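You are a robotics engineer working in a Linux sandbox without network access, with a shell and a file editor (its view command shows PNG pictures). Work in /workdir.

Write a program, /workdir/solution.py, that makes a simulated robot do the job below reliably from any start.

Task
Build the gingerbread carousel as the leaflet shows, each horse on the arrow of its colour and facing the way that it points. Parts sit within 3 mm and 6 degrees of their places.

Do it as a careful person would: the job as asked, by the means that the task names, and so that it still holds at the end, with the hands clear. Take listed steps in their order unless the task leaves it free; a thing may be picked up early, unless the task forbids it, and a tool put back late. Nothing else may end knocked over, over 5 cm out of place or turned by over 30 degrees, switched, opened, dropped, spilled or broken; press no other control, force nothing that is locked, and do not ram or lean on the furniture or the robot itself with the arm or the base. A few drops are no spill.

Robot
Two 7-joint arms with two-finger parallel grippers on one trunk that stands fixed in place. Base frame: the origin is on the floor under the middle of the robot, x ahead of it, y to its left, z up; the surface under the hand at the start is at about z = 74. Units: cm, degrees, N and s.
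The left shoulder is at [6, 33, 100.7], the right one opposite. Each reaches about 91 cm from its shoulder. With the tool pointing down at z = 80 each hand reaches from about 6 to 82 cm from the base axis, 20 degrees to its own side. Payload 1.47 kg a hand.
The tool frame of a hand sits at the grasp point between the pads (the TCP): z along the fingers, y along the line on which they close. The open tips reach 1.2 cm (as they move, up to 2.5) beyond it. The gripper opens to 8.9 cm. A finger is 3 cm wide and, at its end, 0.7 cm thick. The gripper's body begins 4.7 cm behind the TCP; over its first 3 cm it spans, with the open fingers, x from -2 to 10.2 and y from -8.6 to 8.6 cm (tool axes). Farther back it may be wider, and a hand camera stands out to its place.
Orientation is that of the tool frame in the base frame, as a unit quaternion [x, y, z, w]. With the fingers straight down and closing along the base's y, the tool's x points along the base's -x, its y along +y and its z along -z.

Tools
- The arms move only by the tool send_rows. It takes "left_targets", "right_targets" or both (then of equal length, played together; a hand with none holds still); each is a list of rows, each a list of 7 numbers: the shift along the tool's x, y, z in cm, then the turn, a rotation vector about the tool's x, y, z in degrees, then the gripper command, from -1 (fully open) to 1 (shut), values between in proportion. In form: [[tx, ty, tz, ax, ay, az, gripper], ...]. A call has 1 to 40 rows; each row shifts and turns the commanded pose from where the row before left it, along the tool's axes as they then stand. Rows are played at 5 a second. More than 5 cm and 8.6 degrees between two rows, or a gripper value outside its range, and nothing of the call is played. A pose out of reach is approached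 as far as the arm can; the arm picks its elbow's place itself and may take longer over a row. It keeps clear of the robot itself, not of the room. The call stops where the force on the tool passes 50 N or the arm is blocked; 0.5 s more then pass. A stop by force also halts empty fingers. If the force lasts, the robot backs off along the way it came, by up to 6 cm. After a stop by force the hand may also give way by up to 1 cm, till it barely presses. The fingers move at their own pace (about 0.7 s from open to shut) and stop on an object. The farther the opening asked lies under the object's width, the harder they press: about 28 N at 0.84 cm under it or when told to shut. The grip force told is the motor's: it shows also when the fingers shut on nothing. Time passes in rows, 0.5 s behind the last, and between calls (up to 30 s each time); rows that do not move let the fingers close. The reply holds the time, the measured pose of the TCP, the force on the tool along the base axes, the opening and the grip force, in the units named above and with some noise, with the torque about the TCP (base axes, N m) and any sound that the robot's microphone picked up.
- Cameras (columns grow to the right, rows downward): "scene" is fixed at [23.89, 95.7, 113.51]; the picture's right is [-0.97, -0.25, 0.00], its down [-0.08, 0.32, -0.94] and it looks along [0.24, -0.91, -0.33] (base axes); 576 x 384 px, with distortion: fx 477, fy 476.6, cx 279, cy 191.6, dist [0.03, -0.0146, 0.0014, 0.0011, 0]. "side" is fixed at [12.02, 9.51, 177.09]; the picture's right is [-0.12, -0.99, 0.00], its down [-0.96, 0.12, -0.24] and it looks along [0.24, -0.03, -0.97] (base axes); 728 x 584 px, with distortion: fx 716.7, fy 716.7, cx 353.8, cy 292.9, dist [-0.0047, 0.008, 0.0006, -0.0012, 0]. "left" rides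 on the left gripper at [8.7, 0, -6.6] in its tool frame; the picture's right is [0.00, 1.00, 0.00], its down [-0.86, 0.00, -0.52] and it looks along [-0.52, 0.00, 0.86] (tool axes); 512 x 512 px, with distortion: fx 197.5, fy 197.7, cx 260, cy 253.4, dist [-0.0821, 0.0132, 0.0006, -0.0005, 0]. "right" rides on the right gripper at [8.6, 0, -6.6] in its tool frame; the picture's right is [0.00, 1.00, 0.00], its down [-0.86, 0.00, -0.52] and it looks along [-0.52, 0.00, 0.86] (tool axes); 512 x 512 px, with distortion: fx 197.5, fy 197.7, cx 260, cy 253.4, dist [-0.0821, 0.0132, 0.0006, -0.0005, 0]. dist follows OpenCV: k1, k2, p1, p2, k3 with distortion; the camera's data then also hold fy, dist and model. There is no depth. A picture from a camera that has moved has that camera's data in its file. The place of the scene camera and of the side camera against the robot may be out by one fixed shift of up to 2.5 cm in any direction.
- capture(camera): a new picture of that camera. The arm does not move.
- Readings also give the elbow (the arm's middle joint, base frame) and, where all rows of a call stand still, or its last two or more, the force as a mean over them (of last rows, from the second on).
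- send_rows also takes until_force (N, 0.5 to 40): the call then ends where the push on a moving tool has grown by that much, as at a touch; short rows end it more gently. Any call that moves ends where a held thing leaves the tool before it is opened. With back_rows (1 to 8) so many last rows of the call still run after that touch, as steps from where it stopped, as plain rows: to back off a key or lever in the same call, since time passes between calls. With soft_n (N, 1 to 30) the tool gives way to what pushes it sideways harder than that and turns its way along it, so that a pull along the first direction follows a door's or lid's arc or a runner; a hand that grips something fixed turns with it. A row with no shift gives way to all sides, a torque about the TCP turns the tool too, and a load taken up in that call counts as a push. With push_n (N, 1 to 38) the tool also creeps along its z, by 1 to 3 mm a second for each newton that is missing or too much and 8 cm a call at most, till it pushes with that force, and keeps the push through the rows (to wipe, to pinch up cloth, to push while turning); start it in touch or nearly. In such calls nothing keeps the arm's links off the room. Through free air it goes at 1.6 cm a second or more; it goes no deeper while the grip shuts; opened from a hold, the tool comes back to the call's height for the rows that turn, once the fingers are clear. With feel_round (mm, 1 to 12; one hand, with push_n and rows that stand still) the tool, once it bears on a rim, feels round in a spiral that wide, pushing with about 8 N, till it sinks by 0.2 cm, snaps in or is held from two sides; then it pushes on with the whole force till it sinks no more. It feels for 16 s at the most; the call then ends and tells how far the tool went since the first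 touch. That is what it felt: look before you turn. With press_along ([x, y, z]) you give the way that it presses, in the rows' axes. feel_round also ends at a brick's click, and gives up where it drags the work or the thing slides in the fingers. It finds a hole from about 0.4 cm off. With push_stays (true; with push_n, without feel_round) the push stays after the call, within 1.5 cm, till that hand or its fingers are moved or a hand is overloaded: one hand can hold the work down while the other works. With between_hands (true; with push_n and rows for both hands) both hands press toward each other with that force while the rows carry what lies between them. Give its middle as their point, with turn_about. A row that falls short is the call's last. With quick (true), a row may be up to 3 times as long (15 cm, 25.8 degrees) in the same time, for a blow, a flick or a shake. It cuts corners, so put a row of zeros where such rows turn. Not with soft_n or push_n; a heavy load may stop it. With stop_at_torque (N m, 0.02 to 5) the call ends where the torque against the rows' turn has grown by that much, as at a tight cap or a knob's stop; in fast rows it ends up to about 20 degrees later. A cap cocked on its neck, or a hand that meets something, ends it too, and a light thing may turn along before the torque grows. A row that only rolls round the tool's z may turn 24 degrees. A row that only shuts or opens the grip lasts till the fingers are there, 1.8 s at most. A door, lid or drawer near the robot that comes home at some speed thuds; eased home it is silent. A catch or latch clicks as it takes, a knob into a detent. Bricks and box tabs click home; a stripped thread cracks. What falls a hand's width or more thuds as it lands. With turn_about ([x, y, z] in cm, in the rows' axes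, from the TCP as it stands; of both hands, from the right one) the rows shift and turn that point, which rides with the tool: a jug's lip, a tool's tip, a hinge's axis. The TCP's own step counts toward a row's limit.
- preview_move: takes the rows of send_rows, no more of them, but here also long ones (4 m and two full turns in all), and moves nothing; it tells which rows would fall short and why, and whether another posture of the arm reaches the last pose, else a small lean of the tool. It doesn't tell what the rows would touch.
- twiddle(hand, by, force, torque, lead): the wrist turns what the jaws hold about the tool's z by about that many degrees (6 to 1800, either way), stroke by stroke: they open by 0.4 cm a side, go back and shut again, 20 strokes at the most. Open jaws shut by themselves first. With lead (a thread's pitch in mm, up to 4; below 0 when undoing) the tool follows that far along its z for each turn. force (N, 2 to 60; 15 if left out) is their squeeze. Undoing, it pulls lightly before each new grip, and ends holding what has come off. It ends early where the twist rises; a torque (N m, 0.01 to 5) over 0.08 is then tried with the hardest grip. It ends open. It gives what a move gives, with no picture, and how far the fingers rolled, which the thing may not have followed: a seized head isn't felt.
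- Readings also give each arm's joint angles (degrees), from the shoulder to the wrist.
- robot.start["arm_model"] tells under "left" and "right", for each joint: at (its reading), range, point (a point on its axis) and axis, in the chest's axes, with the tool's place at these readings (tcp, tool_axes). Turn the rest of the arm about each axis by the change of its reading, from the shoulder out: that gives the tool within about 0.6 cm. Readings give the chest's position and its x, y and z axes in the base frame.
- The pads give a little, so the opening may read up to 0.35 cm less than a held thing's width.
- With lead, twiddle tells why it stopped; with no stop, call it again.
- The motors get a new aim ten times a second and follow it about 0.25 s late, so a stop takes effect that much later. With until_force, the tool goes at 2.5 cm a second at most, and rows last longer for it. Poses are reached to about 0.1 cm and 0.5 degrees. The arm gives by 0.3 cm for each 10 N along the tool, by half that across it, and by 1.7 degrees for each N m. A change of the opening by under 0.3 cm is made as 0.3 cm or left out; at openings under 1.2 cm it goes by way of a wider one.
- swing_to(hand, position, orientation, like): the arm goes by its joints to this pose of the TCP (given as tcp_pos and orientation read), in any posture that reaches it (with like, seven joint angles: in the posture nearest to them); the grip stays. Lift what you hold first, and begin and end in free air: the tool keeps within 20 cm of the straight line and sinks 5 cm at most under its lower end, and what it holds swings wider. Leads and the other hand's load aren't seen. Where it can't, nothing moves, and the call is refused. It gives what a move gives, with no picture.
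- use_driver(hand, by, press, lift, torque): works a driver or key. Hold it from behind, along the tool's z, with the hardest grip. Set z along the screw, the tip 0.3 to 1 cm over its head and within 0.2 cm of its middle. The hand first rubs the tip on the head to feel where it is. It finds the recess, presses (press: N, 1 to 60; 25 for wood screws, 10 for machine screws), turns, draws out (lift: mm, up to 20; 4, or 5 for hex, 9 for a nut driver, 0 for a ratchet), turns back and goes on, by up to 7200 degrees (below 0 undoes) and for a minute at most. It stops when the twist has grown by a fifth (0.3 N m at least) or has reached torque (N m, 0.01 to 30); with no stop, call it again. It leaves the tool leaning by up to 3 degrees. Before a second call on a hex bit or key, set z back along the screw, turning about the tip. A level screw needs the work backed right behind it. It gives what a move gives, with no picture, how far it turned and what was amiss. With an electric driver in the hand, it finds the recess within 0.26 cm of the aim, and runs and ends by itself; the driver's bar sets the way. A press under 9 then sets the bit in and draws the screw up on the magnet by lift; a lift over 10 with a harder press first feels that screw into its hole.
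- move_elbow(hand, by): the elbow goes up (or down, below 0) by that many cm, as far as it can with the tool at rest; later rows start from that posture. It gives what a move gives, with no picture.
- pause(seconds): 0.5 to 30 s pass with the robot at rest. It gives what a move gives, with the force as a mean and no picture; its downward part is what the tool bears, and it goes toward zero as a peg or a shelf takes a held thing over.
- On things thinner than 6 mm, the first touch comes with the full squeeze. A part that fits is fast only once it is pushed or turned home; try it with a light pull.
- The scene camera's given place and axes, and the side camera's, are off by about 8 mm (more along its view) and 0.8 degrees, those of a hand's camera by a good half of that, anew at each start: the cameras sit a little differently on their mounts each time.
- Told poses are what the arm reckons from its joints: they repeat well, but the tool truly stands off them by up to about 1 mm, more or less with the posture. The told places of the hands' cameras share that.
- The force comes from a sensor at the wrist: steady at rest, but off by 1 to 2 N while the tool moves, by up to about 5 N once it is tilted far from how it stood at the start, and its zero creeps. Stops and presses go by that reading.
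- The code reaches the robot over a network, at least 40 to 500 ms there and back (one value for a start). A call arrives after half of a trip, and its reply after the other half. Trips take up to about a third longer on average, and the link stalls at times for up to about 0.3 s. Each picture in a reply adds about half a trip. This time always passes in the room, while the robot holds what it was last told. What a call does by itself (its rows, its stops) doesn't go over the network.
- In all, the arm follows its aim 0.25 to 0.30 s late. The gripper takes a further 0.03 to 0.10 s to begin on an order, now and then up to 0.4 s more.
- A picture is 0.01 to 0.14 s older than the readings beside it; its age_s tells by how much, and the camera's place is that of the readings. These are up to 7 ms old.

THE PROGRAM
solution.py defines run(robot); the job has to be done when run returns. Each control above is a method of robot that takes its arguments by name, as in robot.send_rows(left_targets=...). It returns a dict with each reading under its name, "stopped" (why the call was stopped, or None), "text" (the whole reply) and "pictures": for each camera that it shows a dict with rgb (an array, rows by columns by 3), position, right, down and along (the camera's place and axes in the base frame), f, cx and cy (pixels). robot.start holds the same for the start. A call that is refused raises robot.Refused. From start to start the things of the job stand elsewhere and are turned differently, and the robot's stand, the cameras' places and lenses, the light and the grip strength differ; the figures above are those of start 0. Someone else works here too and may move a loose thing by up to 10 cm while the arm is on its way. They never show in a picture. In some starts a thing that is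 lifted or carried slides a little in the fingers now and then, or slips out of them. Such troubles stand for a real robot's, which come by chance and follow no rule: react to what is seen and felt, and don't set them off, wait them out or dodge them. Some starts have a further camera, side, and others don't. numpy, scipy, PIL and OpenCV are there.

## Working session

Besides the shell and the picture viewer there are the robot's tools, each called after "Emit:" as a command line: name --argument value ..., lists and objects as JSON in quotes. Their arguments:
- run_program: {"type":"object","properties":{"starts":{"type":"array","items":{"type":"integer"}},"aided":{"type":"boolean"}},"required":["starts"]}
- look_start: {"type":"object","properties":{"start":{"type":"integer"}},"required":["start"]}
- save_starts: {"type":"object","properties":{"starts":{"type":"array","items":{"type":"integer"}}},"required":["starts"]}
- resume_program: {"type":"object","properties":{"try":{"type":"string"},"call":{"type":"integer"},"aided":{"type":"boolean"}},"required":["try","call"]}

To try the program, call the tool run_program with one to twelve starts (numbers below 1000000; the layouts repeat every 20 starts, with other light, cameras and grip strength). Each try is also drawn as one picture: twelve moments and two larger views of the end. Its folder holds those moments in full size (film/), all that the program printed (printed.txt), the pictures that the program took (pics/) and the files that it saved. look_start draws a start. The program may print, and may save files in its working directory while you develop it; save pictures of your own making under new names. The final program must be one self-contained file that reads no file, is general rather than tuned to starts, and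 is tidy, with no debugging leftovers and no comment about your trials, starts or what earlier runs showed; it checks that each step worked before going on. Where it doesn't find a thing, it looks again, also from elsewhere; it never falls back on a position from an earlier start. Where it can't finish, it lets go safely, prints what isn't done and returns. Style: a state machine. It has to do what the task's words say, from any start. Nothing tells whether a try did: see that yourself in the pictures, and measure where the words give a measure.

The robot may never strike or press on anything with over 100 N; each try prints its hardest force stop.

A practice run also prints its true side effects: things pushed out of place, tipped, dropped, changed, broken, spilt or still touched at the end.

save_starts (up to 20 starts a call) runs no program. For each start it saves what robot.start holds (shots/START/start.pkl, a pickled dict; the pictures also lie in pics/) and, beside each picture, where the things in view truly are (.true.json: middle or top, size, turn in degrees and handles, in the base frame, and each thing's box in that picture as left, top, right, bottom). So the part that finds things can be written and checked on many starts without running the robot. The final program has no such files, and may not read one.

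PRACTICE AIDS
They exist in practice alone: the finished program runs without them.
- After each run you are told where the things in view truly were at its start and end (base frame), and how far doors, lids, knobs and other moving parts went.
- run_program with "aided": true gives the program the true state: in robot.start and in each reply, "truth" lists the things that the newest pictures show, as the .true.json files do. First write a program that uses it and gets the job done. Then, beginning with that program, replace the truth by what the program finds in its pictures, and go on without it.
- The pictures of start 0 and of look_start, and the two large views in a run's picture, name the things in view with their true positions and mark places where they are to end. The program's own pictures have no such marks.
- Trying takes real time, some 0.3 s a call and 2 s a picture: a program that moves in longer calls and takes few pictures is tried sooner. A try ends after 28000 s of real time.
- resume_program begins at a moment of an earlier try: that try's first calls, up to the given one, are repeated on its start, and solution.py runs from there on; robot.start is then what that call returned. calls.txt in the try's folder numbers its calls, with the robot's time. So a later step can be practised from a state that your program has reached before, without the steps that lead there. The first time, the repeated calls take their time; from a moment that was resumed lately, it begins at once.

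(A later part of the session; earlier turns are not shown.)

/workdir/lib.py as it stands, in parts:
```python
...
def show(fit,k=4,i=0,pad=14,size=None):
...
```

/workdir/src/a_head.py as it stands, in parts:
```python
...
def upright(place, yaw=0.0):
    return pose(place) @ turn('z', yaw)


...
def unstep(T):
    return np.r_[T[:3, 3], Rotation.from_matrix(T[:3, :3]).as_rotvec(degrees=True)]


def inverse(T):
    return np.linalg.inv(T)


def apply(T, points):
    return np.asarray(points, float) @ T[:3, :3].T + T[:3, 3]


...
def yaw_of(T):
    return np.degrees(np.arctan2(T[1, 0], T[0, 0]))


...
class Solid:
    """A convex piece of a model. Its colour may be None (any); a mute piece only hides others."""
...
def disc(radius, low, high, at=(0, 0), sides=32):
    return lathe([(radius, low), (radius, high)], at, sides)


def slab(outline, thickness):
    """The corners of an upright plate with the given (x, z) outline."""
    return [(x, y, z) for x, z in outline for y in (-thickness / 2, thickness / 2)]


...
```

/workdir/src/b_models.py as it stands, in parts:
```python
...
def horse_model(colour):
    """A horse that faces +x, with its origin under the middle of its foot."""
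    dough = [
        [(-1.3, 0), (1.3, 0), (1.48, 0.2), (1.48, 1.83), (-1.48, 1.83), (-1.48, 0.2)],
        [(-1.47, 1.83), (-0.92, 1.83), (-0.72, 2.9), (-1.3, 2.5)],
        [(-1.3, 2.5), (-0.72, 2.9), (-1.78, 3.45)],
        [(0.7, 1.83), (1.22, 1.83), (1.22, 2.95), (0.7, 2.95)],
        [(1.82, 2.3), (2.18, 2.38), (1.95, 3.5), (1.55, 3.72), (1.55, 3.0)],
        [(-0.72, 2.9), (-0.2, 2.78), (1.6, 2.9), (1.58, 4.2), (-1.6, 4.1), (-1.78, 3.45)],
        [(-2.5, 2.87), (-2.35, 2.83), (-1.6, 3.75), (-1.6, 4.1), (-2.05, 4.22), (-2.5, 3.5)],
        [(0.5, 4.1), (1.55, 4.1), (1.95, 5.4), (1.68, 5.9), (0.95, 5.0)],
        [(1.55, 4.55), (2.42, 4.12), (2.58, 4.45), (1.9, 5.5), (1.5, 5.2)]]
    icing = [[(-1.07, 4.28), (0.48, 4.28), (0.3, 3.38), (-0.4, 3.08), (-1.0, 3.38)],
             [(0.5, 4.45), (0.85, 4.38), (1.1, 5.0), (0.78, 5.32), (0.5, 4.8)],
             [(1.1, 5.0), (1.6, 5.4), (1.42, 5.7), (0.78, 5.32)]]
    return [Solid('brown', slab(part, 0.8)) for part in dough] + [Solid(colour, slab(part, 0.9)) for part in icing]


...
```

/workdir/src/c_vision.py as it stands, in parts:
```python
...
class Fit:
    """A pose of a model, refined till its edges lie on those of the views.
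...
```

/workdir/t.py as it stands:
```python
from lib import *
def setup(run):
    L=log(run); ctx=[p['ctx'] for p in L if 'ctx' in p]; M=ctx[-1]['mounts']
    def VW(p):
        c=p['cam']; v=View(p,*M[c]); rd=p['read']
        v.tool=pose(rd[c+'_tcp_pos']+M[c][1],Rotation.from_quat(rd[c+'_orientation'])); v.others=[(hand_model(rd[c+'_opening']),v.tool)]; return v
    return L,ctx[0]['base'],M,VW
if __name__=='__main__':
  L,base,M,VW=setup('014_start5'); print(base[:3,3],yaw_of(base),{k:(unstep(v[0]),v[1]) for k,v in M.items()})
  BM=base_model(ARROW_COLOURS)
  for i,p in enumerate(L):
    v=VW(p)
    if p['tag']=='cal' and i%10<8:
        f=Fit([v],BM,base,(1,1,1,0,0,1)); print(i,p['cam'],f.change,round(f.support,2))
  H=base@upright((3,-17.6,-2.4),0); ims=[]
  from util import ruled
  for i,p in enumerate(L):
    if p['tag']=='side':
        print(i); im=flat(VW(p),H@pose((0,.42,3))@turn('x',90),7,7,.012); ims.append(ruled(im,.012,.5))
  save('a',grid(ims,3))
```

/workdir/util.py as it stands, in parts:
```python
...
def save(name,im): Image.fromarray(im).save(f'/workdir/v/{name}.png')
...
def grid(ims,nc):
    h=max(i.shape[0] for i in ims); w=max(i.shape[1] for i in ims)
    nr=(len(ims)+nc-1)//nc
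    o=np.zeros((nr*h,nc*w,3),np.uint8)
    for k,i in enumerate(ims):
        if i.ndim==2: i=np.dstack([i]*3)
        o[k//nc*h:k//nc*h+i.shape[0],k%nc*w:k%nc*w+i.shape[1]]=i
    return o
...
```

View /workdir/v/a.png

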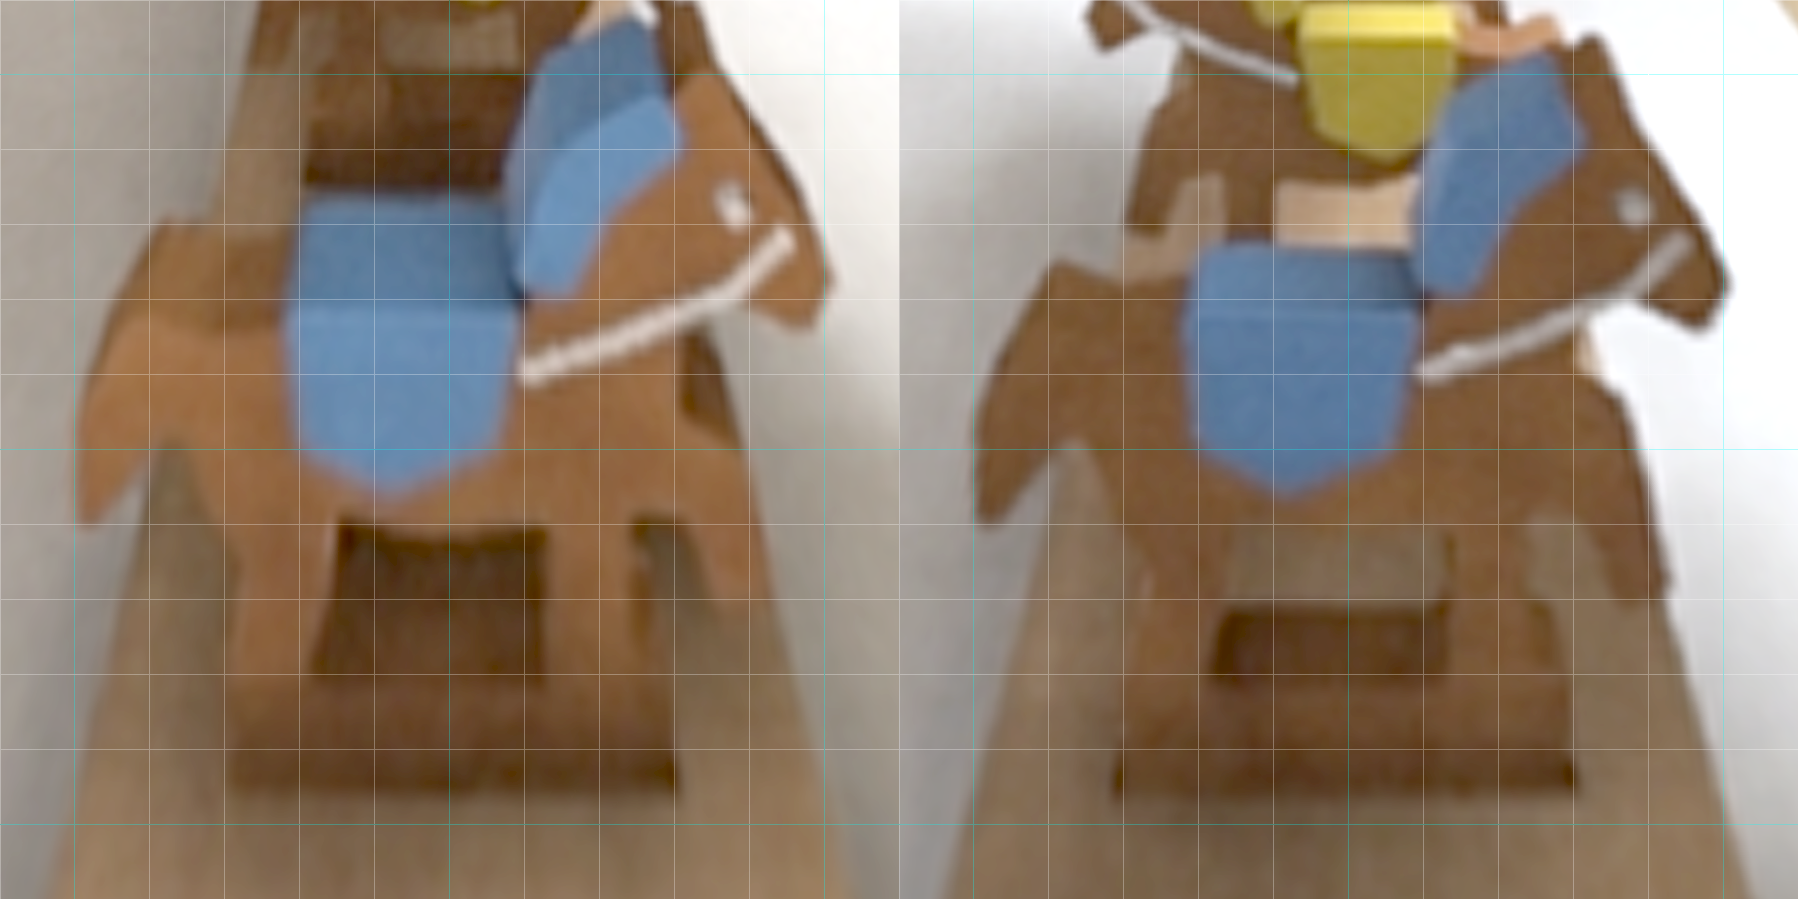

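View /workdir/v/b.png

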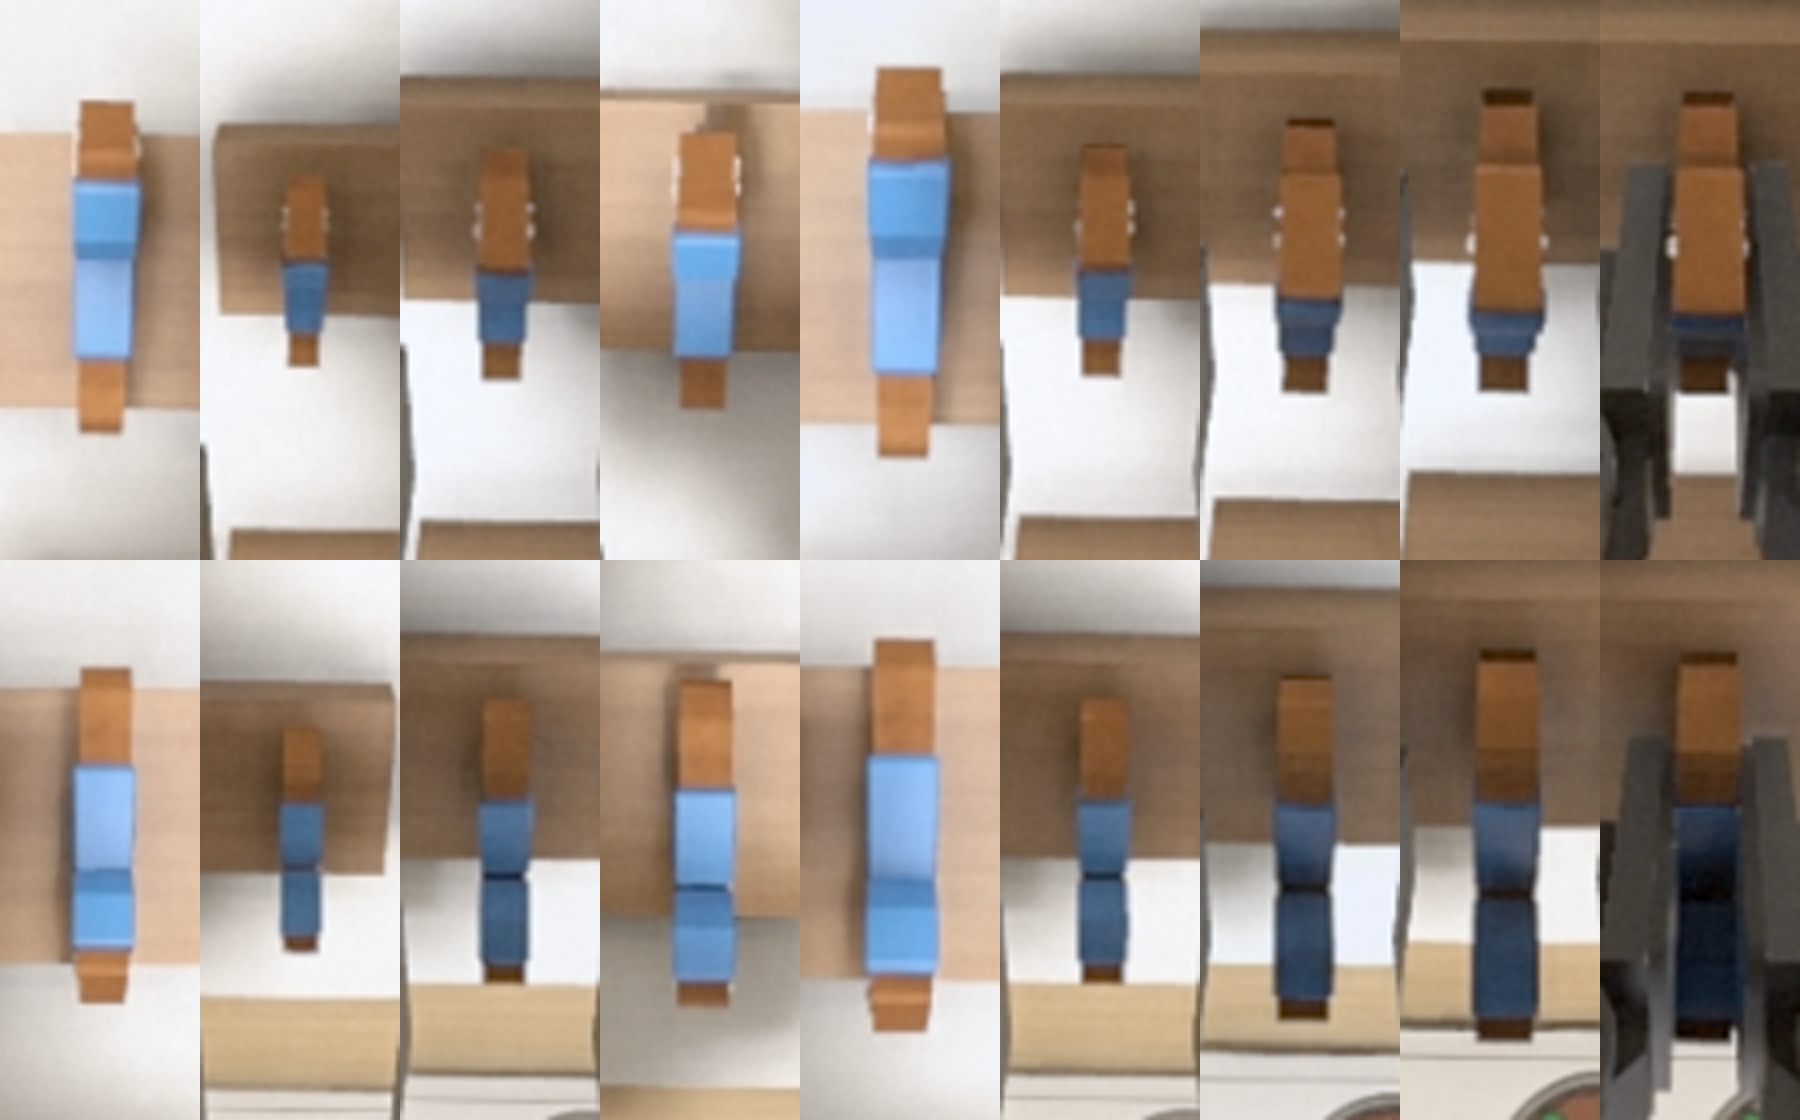

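```bash
cd /workdir && python - <<'E'
s=open('src/b_models.py').read()
old=s[s.index("    dough = ["):s.index("    return [Solid('brown', slab(part, 0.8))")]
new='''    dough = [
        [(-1.3, 0), (1.3, 0), (1.48, 0.2), (1.48, 1.93), (-1.48, 1.93), (-1.48, 0.2)],
        [(-1.46, 1.93), (-0.95, 1.93), (-0.76, 3.0), (-1.43, 2.73)],
        [(-1.43, 2.73), (-0.76, 3.0), (-1.83, 3.53)],
        [(0.61, 1.93), (1.22, 1.93), (1.22, 3.0), (0.61, 3.0)],
        [(1.75, 2.43), (2.02, 2.55), (1.88, 3.5), (1.55, 3.7), (1.55, 3.03)],
        [(-0.76, 3.0), (-0.1, 2.88), (1.55, 3.03), (1.55, 4.24), (-1.52, 4.24), (-1.83, 3.53)],
        [(-2.5, 3.0), (-2.35, 2.96), (-1.83, 3.53), (-1.52, 4.24), (-2.11, 4.38), (-2.5, 3.66)],
        [(0.47, 4.24), (1.55, 4.24), (1.88, 5.57), (1.73, 6.0), (1.48, 5.8), (0.8, 5.2)],
        [(1.55, 4.65), (2.36, 4.26), (2.51, 4.6), (2.25, 5.12), (1.88, 5.57), (1.5, 5.2)]]
    icing = [[(-1.11, 4.4), (0.45, 4.38), (0.3, 3.48), (-0.4, 3.15), (-1.01, 3.46)],
             [(0.45, 4.55), (0.8, 4.48), (1.07, 5.03), (0.72, 5.43)],
             [(1.07, 5.03), (1.55, 5.46), (1.42, 5.85), (0.72, 5.43)]]
'''
open('src/b_models.py','w').write(s.replace(old,new))
E
cat > t2.py <<'E'
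from t import *
L,base,M,VW=setup('014_start5'); H=base@upright((3,-17.6,-2.4),0); ims=[]; m=horse_model('blue')
for i in range(20,44):
    v=VW(L[i]); f=Fit([v],m,H,(.3,.3,.001,0,0,1)); g=Fit([v],m,H,(.3,.3,.3,0,0,1))
    print(i,apply(inverse(H),v.eye).round(1),f.change[[0,1,5,6]],round(f.support,2),'| free z',g.change[[0,1,2,6]],np.sqrt(np.diag(g.spread))[[0,2]])
    if i in(21,23,26,28,30,33,34,35,37,39,42,43): ims.append(show(f,size=440))
save('a',grid(ims,4))
for a,b in((26,28),(30,31),(35,37),(39,40)):
    g=Fit([VW(L[a]),VW(L[b])],m,H,(.3,.3,.15,0,0,1)); print(a,b,g.change,np.sqrt(np.diag(g.spread))[[0,2]])
L,base,M,VW=setup('010_start0')
at={'blue':(-17.6,0),'yellow':(-22.8,180),'purple':(-28,0),'pink':(-33.2,180)}
for i in (16,17,20,21,24,25,28,29):
    col=L[i]['tag'].split()[1]; H=base@upright((3,at[col][0],-2.4),at[col][1]); v=VW(L[i])
    f=Fit([v],horse_model(col),H,(.3,.3,.001,0,0,1)); print(i,col,apply(inverse(H),v.eye).round(1),f.change[[0,1,5,6]],round(f.support,2))
E
python t2.py
```

```text
20 [-0.   8.6 14.7] [-0.017 -0.012 -0.217  0.014] 0.6 | free z [-0.018 -0.045 -0.039  0.018] [0.006 0.057]
21 [-0.1  8.6 11.7] [ 0.009 -0.08  -0.047  0.03 ] 0.59 | free z [ 0.017 -0.012  0.061  0.023] [0.005 0.025]
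22 [-0.  10.6 11.6] [ 0.015 -0.09  -0.201  0.022] 0.52 | free z [ 0.017 -0.026  0.045  0.014] [0.005 0.032]
23 [-0.  11.6 10.2] [ 0.002 -0.079 -0.434  0.013] 0.49 | free z [ 0.011  0.151  0.115 -0.017] [0.005 0.018]
24 [ 4.3  7.5 15.7] [-0.032 -0.028 -0.663  0.001] 0.56 | free z [-0.076 -0.092 -0.096  0.009] [0.039 0.094]
25 [-4.3  7.4 15.6] [ 0.018 -0.005  0.345  0.009] 0.56 | free z [ 0.046 -0.043 -0.053  0.011] [0.038 0.08 ]
26 [ 0.7  0.1 18.6] [ 0.018  0.006 -0.245  0.009] 0.94 | free z [0.013 0.007 0.079 0.004] [0.01  0.088]
27 [ 8.8 -0.  20.5] [ 0.006 -0.043 -0.737 -0.004] 0.64 | free z [-0.008 -0.044 -0.025 -0.002] [0.146 0.235]
28 [ 8.7  0.  16.4] [ 0.02   0.009 -0.292  0.008] 0.65 | free z [-0.018  0.009 -0.048  0.01 ] [0.134 0.168]
29 [ 4.7  0.  16.5] [-0.016 -0.006 -0.146  0.012] 0.85 | free z [ 0.062 -0.008  0.211 -0.005] [0.032 0.084]
30 [ 0.7 -0.  16.4] [-0.009 -0.015 -0.197  0.011] 0.93 | free z [-0.014 -0.015  0.099  0.003] [0.007 0.056]
31 [ 8.7  0.1 16.4] [ 0.056  0.007 -0.227  0.003] 0.64 | free z [ 0.02   0.007 -0.044  0.004] [0.159 0.196]
32 [ 8.7  0.1 13.6] [-0.051 -0.024 -0.351  0.006] 0.63 | free z [-0.064 -0.024 -0.012  0.006] [0.151 0.145]
33 [ 8.7  0.1 12.1] [ 0.037 -0.022 -0.094  0.002] 0.64 | free z [-0.033 -0.023 -0.066  0.007] [0.109 0.097]
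34 [ 8.7  0.1 12.1] [ 0.015 -0.037  0.038  0.016] 0.61 | free z [-0.09  -0.037 -0.094  0.025] [0.117 0.103]
35 [-0.6 -0.1 18.6] [-0.017  0.015  0.16   0.005] 0.88 | free z [-0.024  0.014  0.078 -0.   ] [0.01 0.08]
36 [-8.6 -0.1 20.6] [-0.033 -0.018  0.284  0.014] 0.7 | free z [-0.032 -0.018 -0.004  0.014] [0.094 0.154]
37 [-8.6 -0.1 16.4] [0.002 0.026 0.211 0.002] 0.75 | free z [-0.057  0.025  0.067 -0.002] [0.105 0.123]
38 [-4.5 -0.1 16.5] [0.094 0.002 0.251 0.014] 0.84 | free z [ 0.014 -0.001  0.226 -0.003] [0.025 0.061]
39 [-0.6 -0.1 16.5] [ 0.028 -0.001  0.192  0.012] 0.91 | free z [ 0.023 -0.002  0.088  0.004] [0.008 0.058]
40 [-8.7 -0.1 16.3] [-0.087 -0.021  0.21   0.008] 0.72 | free z [ 0.398 -0.017 -0.497  0.032] [0.107 0.126]
41 [-8.6 -0.1 13.6] [0.112 0.04  0.284 0.008] 0.77 | free z [-0.065  0.039  0.141 -0.   ] [0.068 0.062]
42 [-8.5 -0.  12.1] [0.009 0.04  0.31  0.011] 0.76 | free z [ 0.012  0.04  -0.002  0.011] [0.058 0.044]
43 [-8.6 -0.1 12.2] [ 0.009 -0.006 -0.508  0.009] 0.53 | free z [-0.043 -0.005  0.036  0.005] [0.091 0.065]
26 28 [ 0.019  0.007 -0.001  0.     0.    -0.273  0.008] [0.009 0.027]
30 31 [-0.004 -0.009 -0.065  0.     0.    -0.164  0.013] [0.008 0.027]
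35 37 [-0.023  0.02   0.03   0.     0.     0.217  0.002] [0.011 0.023]
39 40 [ 0.009 -0.005 -0.085  0.     0.     0.202  0.014] [0.01  0.026]
16 yellow [-8.6 -0.2 27. ] [-0.096 -0.006  0.205  0.022] 0.77
17 yellow [-8.7 -0.1 16.7] [-0.04   0.049  0.407  0.003] 0.76
20 purple [-8.7  0.1 27. ] [ 0.102  0.024 -0.243  0.018] 0.88
21 purple [-8.5  0.2 16.8] [ 0.024  0.003 -0.517  0.014] 0.75
24 pink [-9.1  0.5 26.9] [ 0.015 -0.02  -0.004  0.003] 0.87
25 pink [-9.2  0.3 16.7] [ 0.001 -0.015 -0.139  0.012] 0.75
28 blue [ 9.2 -0.4 27. ] [ 0.013  0.02  -0.07  -0.005] 0.83
29 blue [ 9.1 -0.4 16.7] [-0.01   0.025  0.051  0.   ] 0.77
```

View /workdir/v/a.png

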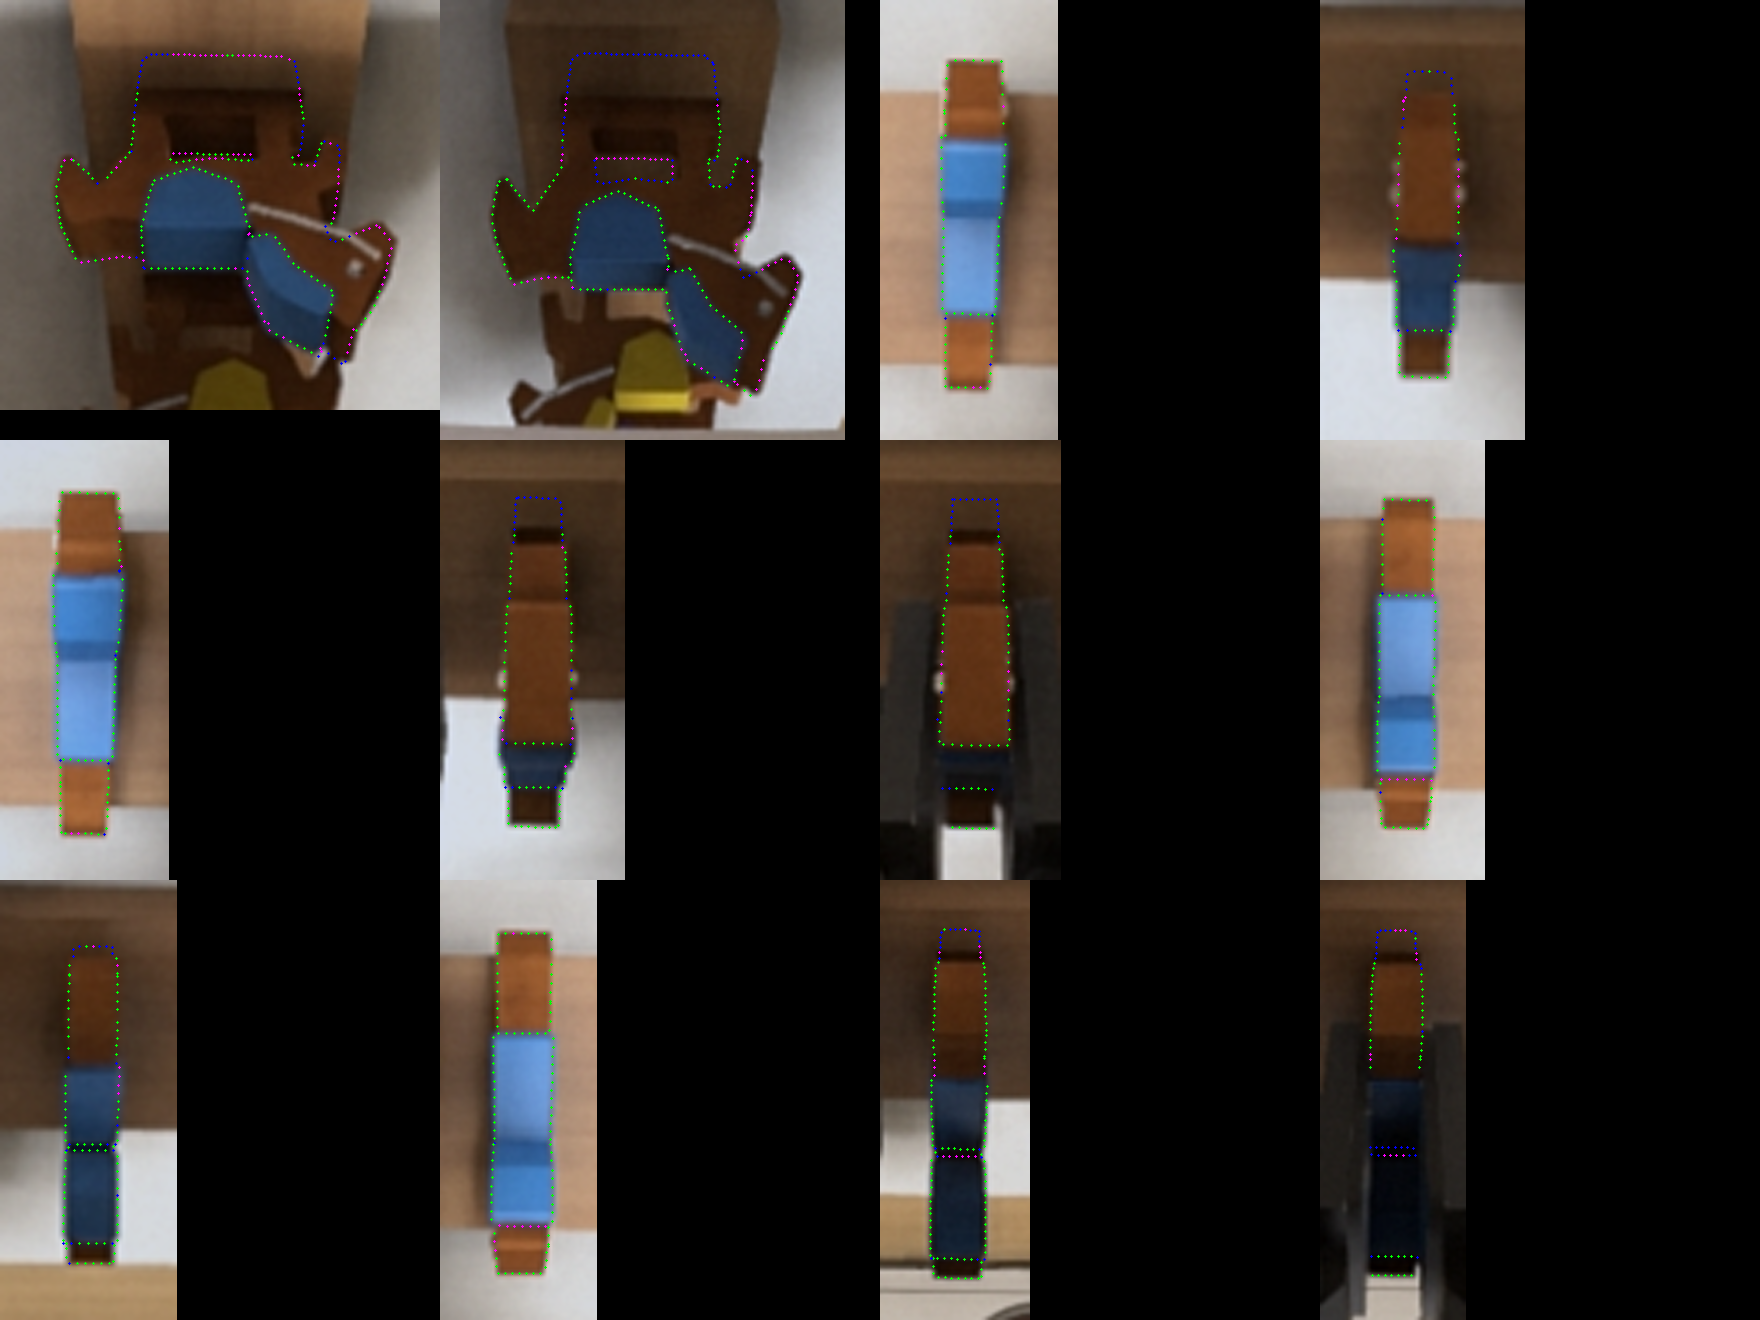

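```bash
cd /workdir && python - <<'E'
s=open('src/b_models.py').read()
s=s.replace("icing = [[(-1.11, 4.4), (0.45, 4.38), (0.3, 3.48), (-0.4, 3.15), (-1.01, 3.46)],","icing = [[(-1.11, 4.4), (0.45, 4.38), (0.43, 4.26), (-1.1, 4.26)],\n             [(-1.1, 4.26), (0.43, 4.26), (0.3, 3.48), (-0.4, 3.15), (-1.01, 3.46)],")
open('src/b_models.py','w').write(s)
E
cat > t2.py <<'E'
from t import *
L,base,M,VW=setup('014_start5'); H=base@upright((3,-17.6,-2.4),0); ims=[]; m=horse_model('blue'); rack=[([Solid(None, disc(2.2, -0.5, 1.2, sides=8))], H)]
for i in range(26,44):
    v=VW(L[i]); f=Fit([v],m,H,(.3,.3,.001,0,0,1),rack); g=Fit([v],m,H,(.3,.3,.3,0,0,1),rack)
    print(i,apply(inverse(H),v.eye).round(1),f.change[[0,1,5,6]],round(f.support,2),'| free z',g.change[[0,1,2,6]],np.sqrt(np.diag(g.spread))[[0,2]], (inverse(v.tool)@v.told)[:3,3],L[i].get('age_s'))
    if i in(28,31,33,34,36,37,38,40,41,42,43): ims.append(show(f,size=440))
save('a',grid(ims,11))
for a,b in((26,28),(30,31),(35,37),(39,40)):
    g=Fit([VW(L[a]),VW(L[b])],m,H,(.3,.3,.15,0,0,1),rack); print(a,b,g.change,np.sqrt(np.diag(g.spread))[[0,2]])
E
python t2.py
```

```text
26 [ 0.7  0.1 18.6] [ 0.018  0.006 -0.247  0.009] 0.94 | free z [0.012 0.007 0.084 0.004] [0.01  0.087] [ 8.694  0.01  -6.665] 0.104
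27 [ 8.8 -0.  20.5] [ 0.007 -0.044 -0.734 -0.003] 0.76 | free z [ 0.008 -0.044  0.001 -0.004] [0.149 0.239] [ 8.691  0.06  -6.702] 0.094
28 [ 8.7  0.  16.4] [ 0.022  0.009 -0.289  0.008] 0.71 | free z [ 0.009  0.009 -0.015  0.009] [0.165 0.203] [ 8.701  0.058 -6.672] 0.105
29 [ 4.7  0.  16.5] [-0.016 -0.006 -0.164  0.012] 0.86 | free z [ 0.062 -0.008  0.211 -0.005] [0.032 0.084] [ 8.684  0.058 -6.705] 0.118
30 [ 0.7 -0.  16.4] [-0.009 -0.015 -0.193  0.011] 0.92 | free z [-0.013 -0.015  0.096  0.003] [0.007 0.057] [ 8.674  0.058 -6.705] 0.095
31 [ 8.7  0.1 16.4] [ 0.055  0.007 -0.222  0.002] 0.71 | free z [ 0.015  0.007 -0.049  0.004] [0.165 0.203] [ 8.721  0.02  -6.662] 0.119
32 [ 8.7  0.1 13.6] [-0.049 -0.023 -0.355  0.006] 0.7 | free z [-0.077 -0.024 -0.026  0.007] [0.181 0.17 ] [ 8.64   0.068 -6.712] 0.099
33 [ 8.7  0.1 12.1] [ 0.036 -0.022 -0.089  0.002] 0.75 | free z [-0.037 -0.023 -0.068  0.007] [0.125 0.11 ] [ 8.7    0.048 -6.702] 0.116
34 [ 8.7  0.1 12.1] [ 0.015 -0.037  0.037  0.016] 0.73 | free z [-0.09  -0.037 -0.094  0.025] [0.117 0.103] [ 8.704  0.058 -6.675] 0.096
35 [-0.6 -0.1 18.6] [-0.017  0.015  0.16   0.005] 0.87 | free z [-0.024  0.014  0.078 -0.   ] [0.01  0.079] [ 8.607 -0.046 -6.667] 0.112
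36 [-8.6 -0.1 20.6] [-0.042 -0.018  0.288  0.015] 0.73 | free z [-0.053 -0.018  0.022  0.013] [0.08 0.14] [ 8.623 -0.019 -6.675] 0.112
37 [-8.6 -0.1 16.4] [ 0.012  0.026  0.224 -0.001] 0.77 | free z [ 0.027  0.026 -0.017  0.   ] [0.097 0.117] [ 8.637  0.001 -6.657] 0.103
38 [-4.5 -0.1 16.5] [0.125 0.001 0.222 0.009] 0.79 | free z [ 0.017 -0.001  0.228 -0.003] [0.024 0.06 ] [ 8.567 -0.009 -6.787] 0.103
39 [-0.6 -0.1 16.5] [ 0.027 -0.001  0.191  0.011] 0.89 | free z [ 0.023 -0.002  0.089  0.004] [0.008 0.059] [ 8.597 -0.039 -6.667] 0.113
40 [-8.7 -0.1 16.3] [ 0.001 -0.02   0.304  0.009] 0.7 | free z [ 0.271 -0.016 -0.351  0.026] [0.102 0.126] [ 8.604 -0.029 -6.644] 0.114
41 [-8.6 -0.1 13.6] [0.123 0.04  0.283 0.006] 0.81 | free z [ 0.136  0.041 -0.011  0.007] [0.093 0.082] [ 8.603 -0.009 -6.694] 0.114
42 [-8.5 -0.  12.1] [0.026 0.04  0.297 0.007] 0.79 | free z [ 0.144  0.041 -0.087  0.015] [0.068 0.052] [ 8.594 -0.009 -6.664] 0.115
43 [-8.6 -0.1 12.2] [ 0.055 -0.    -0.306 -0.005] 0.63 | free z [ 0.21   0.006 -0.12   0.016] [0.082 0.064] [ 8.597 -0.009 -6.667] 0.094
26 28 [ 0.019  0.007 -0.002  0.     0.    -0.272  0.009] [0.009 0.027]
30 31 [-0.004 -0.009 -0.064  0.     0.    -0.157  0.013] [0.008 0.028]
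35 37 [-0.021  0.02   0.039  0.     0.     0.215 -0.   ] [0.011 0.023]
39 40 [ 0.024 -0.006 -0.027  0.     0.     0.199  0.012] [0.01  0.025]
```

View /workdir/v/a.png

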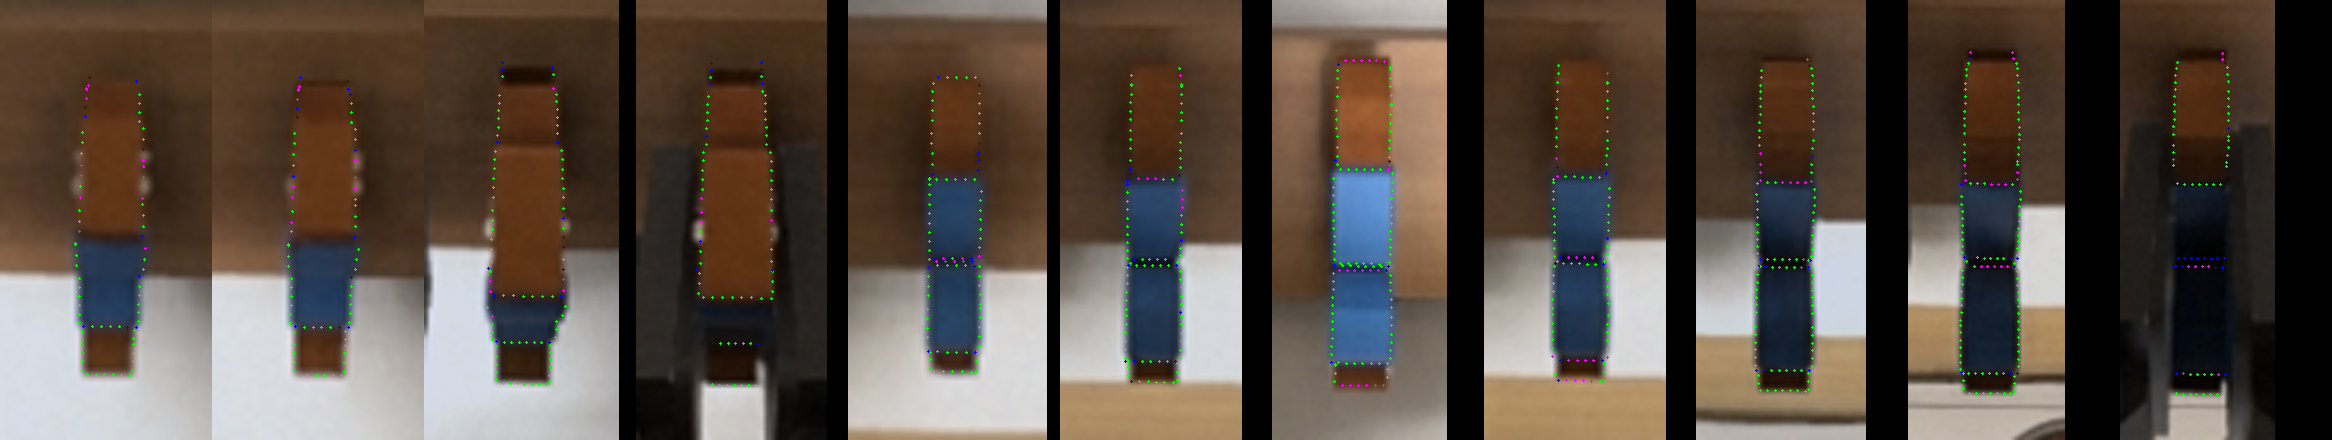

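```bash
cd /workdir && grep -E "edge|feel" runs/014_start5/trace.txt | cut -c1-110 | sed -n '1,22p;36,56p'; python - <<'E'
from t import *
L,base,M,VW=setup('014_start5')
for i in range(0,44):
    v=VW(L[i]); d=v.told[:3,3]-apply(v.tool,(8.65,0,-6.67)); print(i,L[i]['cam'],d.round(2),round(yaw_of(v.tool)),unstep(inverse(v.tool)@v.told)[3:].round(2))
print(L[0].keys())
E
```

```text
#66 t134.1 [edge 0] send_rows right 4  [51.35, -7.33, 95.98] F[0.2, 0.3, -0.3] o8.88 g0.1  
#67 t137.2 [edge 0] swing_to right 0  [51.4, -7.35, 96.01] F[0.0, 0.0, 0.2] o8.88 g0.0  
#68 t139.4 [edge 0] send_rows right 8  [43.39, -7.2, 88.12] F[0.0, -0.1, 0.2] o2.97 g0.2  
#70 t141.3 [edge 0] send_rows right 6  [51.42, -7.34, 90.01] F[0.1, -0.1, 0.2] o2.97 g0.1  
#72 t142.6 [edge 0] send_rows right 3  [51.36, -7.33, 85.88] F[0.1, -0.1, 0.4] o2.97 g0.0  
#74 t143.9 [edge 0] send_rows right 3  [47.37, -7.27, 85.94] F[0.2, 0.0, 0.2] o2.97 g0.0  
#76 t145.2 [edge 0] send_rows right 3  [43.4, -7.29, 85.84] F[-0.3, 0.0, 0.2] o2.97 g0.1  
#78 t147.1 [edge 0] send_rows right 6  [51.38, -7.28, 85.87] F[-0.1, -0.2, 0.1] o2.97 g0.3  
#80 t148.2 [edge 0] send_rows right 2  [51.44, -7.26, 83.04] F[-0.1, -0.1, 0.2] o2.97 g0.2  
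#82 t149.2 [edge 0] send_rows right 1  [51.37, -7.3, 81.55] F[-0.1, -0.1, 0.0] o2.97 g0.1  
#84 t150.5 [feel 0] send_rows right 2  [51.39, -7.29, 81.56] F[-0.1, -0.1, 0.3] o0.87 g2.4  
#85 t151.9 [feel 0] send_rows right 2  [51.39, -7.29, 81.57] F[0.0, -0.2, 0.3] o0.87 g0.1  
#86 t153.2 [feel 0] send_rows right 2  [51.39, -7.29, 81.57] F[0.0, 0.0, 0.2] o0.87 g0.9  
#87 t154.6 [feel 0] send_rows right 2  [51.39, -7.29, 81.57] F[-0.2, -0.2, 0.4] o0.87 g3.1  
#88 t156.0 [feel 0] send_rows right 2  [51.39, -7.29, 81.57] F[-0.2, -0.2, 0.4] o0.87 g0.1  
#89 t157.4 [feel 0] send_rows right 2  [51.39, -7.29, 81.57] F[0.0, -0.1, 0.3] o0.87 g1.3  
#90 t158.7 [feel 0] send_rows right 2  [51.39, -7.29, 81.57] F[-0.1, -0.2, 0.3] o0.87 g2.9  
#91 t160.1 [feel 0] send_rows right 2  [51.39, -7.29, 81.57] F[-0.1, 0.0, 0.2] o0.87 g0.1  
#92 t161.5 [feel 0] send_rows right 2  [51.39, -7.29, 81.57] F[0.0, 0.0, 0.2] o0.87 g1.6  
#93 t162.9 [feel 0] send_rows right 2  [51.39, -7.29, 81.57] F[0.0, 0.0, 0.2] o0.87 g2.9  
#94 t164.2 [feel 0] send_rows right 2  [51.39, -7.29, 81.57] F[-0.1, -0.1, 0.3] o0.87 g0.1  
#95 t165.6 [feel 0] send_rows right 2  [51.39, -7.29, 81.57] F[-0.1, -0.1, 0.1] o0.87 g1.6  
#110 t184.3 [edge 180] send_rows right 5  [51.34, -7.32, 95.98] F[0.2, -0.2, -0.4] o2.97 g0.0  
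#111 t188.7 [edge 180] swing_to right 0  [51.39, -7.34, 96.01] F[0.1, 0.1, -0.1] o2.97 g0.1  
#112 t190.9 [edge 180] send_rows right 8  [59.42, -7.35, 88.09] F[0.0, 0.1, 0.3] o2.97 g0.1  
#114 t192.8 [edge 180] send_rows right 6  [51.4, -7.33, 90.09] F[-0.2, 0.1, 0.2] o2.97 g0.1  
#116 t194.1 [edge 180] send_rows right 3  [51.41, -7.3, 85.91] F[0.0, 0.1, 0.2] o2.97 g0.2  
#118 t195.3 [edge 180] send_rows right 3  [55.43, -7.36, 85.85] F[0.3, -0.2, -0.4] o2.97 g0.1  
#120 t196.7 [edge 180] send_rows right 3  [59.4, -7.33, 85.94] F[0.0, 0.2, 0.2] o2.97 g0.1  
#122 t198.6 [edge 180] send_rows right 6  [51.36, -7.29, 85.86] F[0.1, -0.1, -0.1] o2.97 g0.0  
#124 t199.7 [edge 180] send_rows right 2  [51.44, -7.28, 83.1] F[-0.3, 0.0, 0.3] o2.97 g0.0  
#126 t200.6 [edge 180] send_rows right 1  [51.48, -7.26, 81.64] F[-0.1, 0.1, 0.1] o2.97 g0.1  
#128 t202.1 [feel 180] send_rows right 2  [51.45, -7.28, 81.64] F[-0.1, 0.0, 0.0] o0.87 g2.8  
#129 t203.4 [feel 180] send_rows right 2  [51.44, -7.28, 81.64] F[-0.3, 0.0, 0.1] o0.93 g0.1  
#130 t204.8 [feel 180] send_rows right 2  [51.44, -7.28, 81.64] F[-0.1, 0.1, 0.2] o0.87 g1.1  
#131 t206.2 [feel 180] send_rows right 2  [51.44, -7.28, 81.64] F[-0.1, -0.1, 0.2] o0.87 g2.1  
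#132 t207.6 [feel 180] send_rows right 2  [51.44, -7.28, 81.64] F[-0.1, 0.0, 0.2] o0.87 g3.4  
#133 t209.0 [feel 180] send_rows right 2  [51.44, -7.28, 81.64] F[-0.1, 0.0, 0.0] o0.93 g0.1  
#134 t210.3 [feel 180] send_rows right 2  [51.45, -7.28, 81.64] F[-0.1, -0.1, 0.1] o0.87 g0.8  
#135 t211.7 [feel 180] send_rows right 2  [51.44, -7.28, 81.64] F[-0.2, 0.0, 0.2] o0.87 g3.1  
#136 t213.1 [feel 180] send_rows right 2  [51.44, -7.28, 81.64] F[-0.1, -0.1, 0.3] o0.87 g2.9  
#137 t214.4 [feel 180] send_rows right 2  [51.45, -7.28, 81.64] F[-0.1, 0.0, 0.1] o0.93 g0.1  
#138 t215.8 [feel 180] send_rows right 2  [51.44, -7.28, 81.64] F[-0.2, -0.1, 0.2] o0.87 g0.6  
0 right [ 0.04 -0.    0.01] -74 [-24.29 -24.36  87.47]
1 right [0.06 0.02 0.  ] -4 [-24.45 -24.43  87.56]
2 right [ 0.06 -0.04 -0.02] 46 [-24.57 -24.46  87.59]
3 right [ 0.05 -0.02  0.01] 96 [-24.44 -24.48  87.44]
4 right [ 0.03 -0.05 -0.01] 156 [-24.41 -24.47  87.52]
5 right [ 0.05 -0.02 -0.01] -154 [-24.41 -24.39  87.47]
6 right [-0.   -0.05  0.04] 146 [-24.48 -24.41  87.62]
7 right [ 0.02 -0.05  0.02] -14 [-24.32 -24.35  87.64]
8 right [ 0.01 -0.02  0.06] 0 [-24.49 -24.33  87.6 ]
9 right [ 0.07 -0.01  0.04] 0 [-24.44 -24.29  87.56]
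10 left [-0.05 -0.01 -0.08] 92 [-24.45 -24.39  87.48]
11 left [-0.04 -0.04 -0.05] 22 [-24.43 -24.45  87.63]
12 left [-0.07 -0.02 -0.06] -28 [-24.43 -24.33  87.62]
13 left [-0.05  0.03 -0.04] -78 [-24.28 -24.24  87.51]
14 left [-0.07 -0.01 -0.07] -138 [-24.32 -24.47  87.43]
15 left [ 0.   -0.01 -0.06] 172 [-24.45 -24.43  87.55]
16 left [-0.06 -0.   -0.09] -128 [-24.36 -24.43  87.58]
17 left [-0.09 -0.01 -0.06] 32 [-24.49 -24.41  87.53]
18 left [-0.06 -0.01 -0.06] 0 [-24.41 -24.35  87.49]
19 left [-0.07 -0.03 -0.07] 0 [-24.4  -24.33  87.59]
20 right [ 0.04 -0.03  0.  ] 90 [-24.42 -24.31  87.58]
21 right [ 0.06 -0.05  0.03] 90 [-24.4  -24.35  87.59]
22 right [ 0.05 -0.07  0.02] 90 [-24.43 -24.33  87.58]
23 right [ 0.05 -0.06 -0.01] 90 [-24.43 -24.34  87.57]
24 right [ 0.03 -0.07  0.02] 60 [-24.37 -24.38  87.55]
25 right [ 0.05 -0.03  0.02] 119 [-24.38 -24.51  87.57]
26 right [ 0.04 -0.01 -0.01] 0 [-24.45 -24.36  87.54]
27 right [ 0.04 -0.06  0.03] 0 [-24.41 -24.34  87.6 ]
28 right [ 0.05 -0.06  0.  ] 0 [-24.38 -24.37  87.69]
29 right [ 0.03 -0.06  0.03] 0 [-24.36 -24.35  87.63]
30 right [ 0.02 -0.06  0.03] 0 [-24.36 -24.39  87.66]
31 right [ 0.07 -0.02 -0.01] 0 [-24.43 -24.36  87.58]
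32 right [-0.01 -0.07  0.04] 0 [-24.38 -24.36  87.69]
33 right [ 0.05 -0.05  0.03] 0 [-24.35 -24.36  87.67]
34 right [ 0.05 -0.06  0.  ] 0 [-24.41 -24.43  87.64]
35 right [ 0.04 -0.05 -0.  ] 179 [-24.37 -24.42  87.52]
36 right [ 0.03 -0.02  0.  ] 180 [-24.38 -24.44  87.62]
37 right [ 0.01  0.   -0.01] 180 [-24.4  -24.51  87.62]
38 right [ 0.08 -0.01  0.12] 180 [-24.44 -24.49  87.64]
39 right [ 0.05 -0.04 -0.  ] 180 [-24.4  -24.44  87.62]
40 right [ 0.05 -0.03 -0.03] 180 [-24.36 -24.45  87.62]
41 right [ 0.05 -0.01  0.02] 180 [-24.34 -24.41  87.63]
42 right [ 0.06 -0.01 -0.01] 180 [-24.36 -24.39  87.64]
43 right [ 0.05 -0.01 -0.  ] 180 [-24.4  -24.47  87.62]
dict_keys(['position', 'right', 'down', 'along', 'f', 'cx', 'cy', 'fy', 'dist', 'model', 'age_s', 'rgb', 'tag', 'cam', 'n', 'read'])
```

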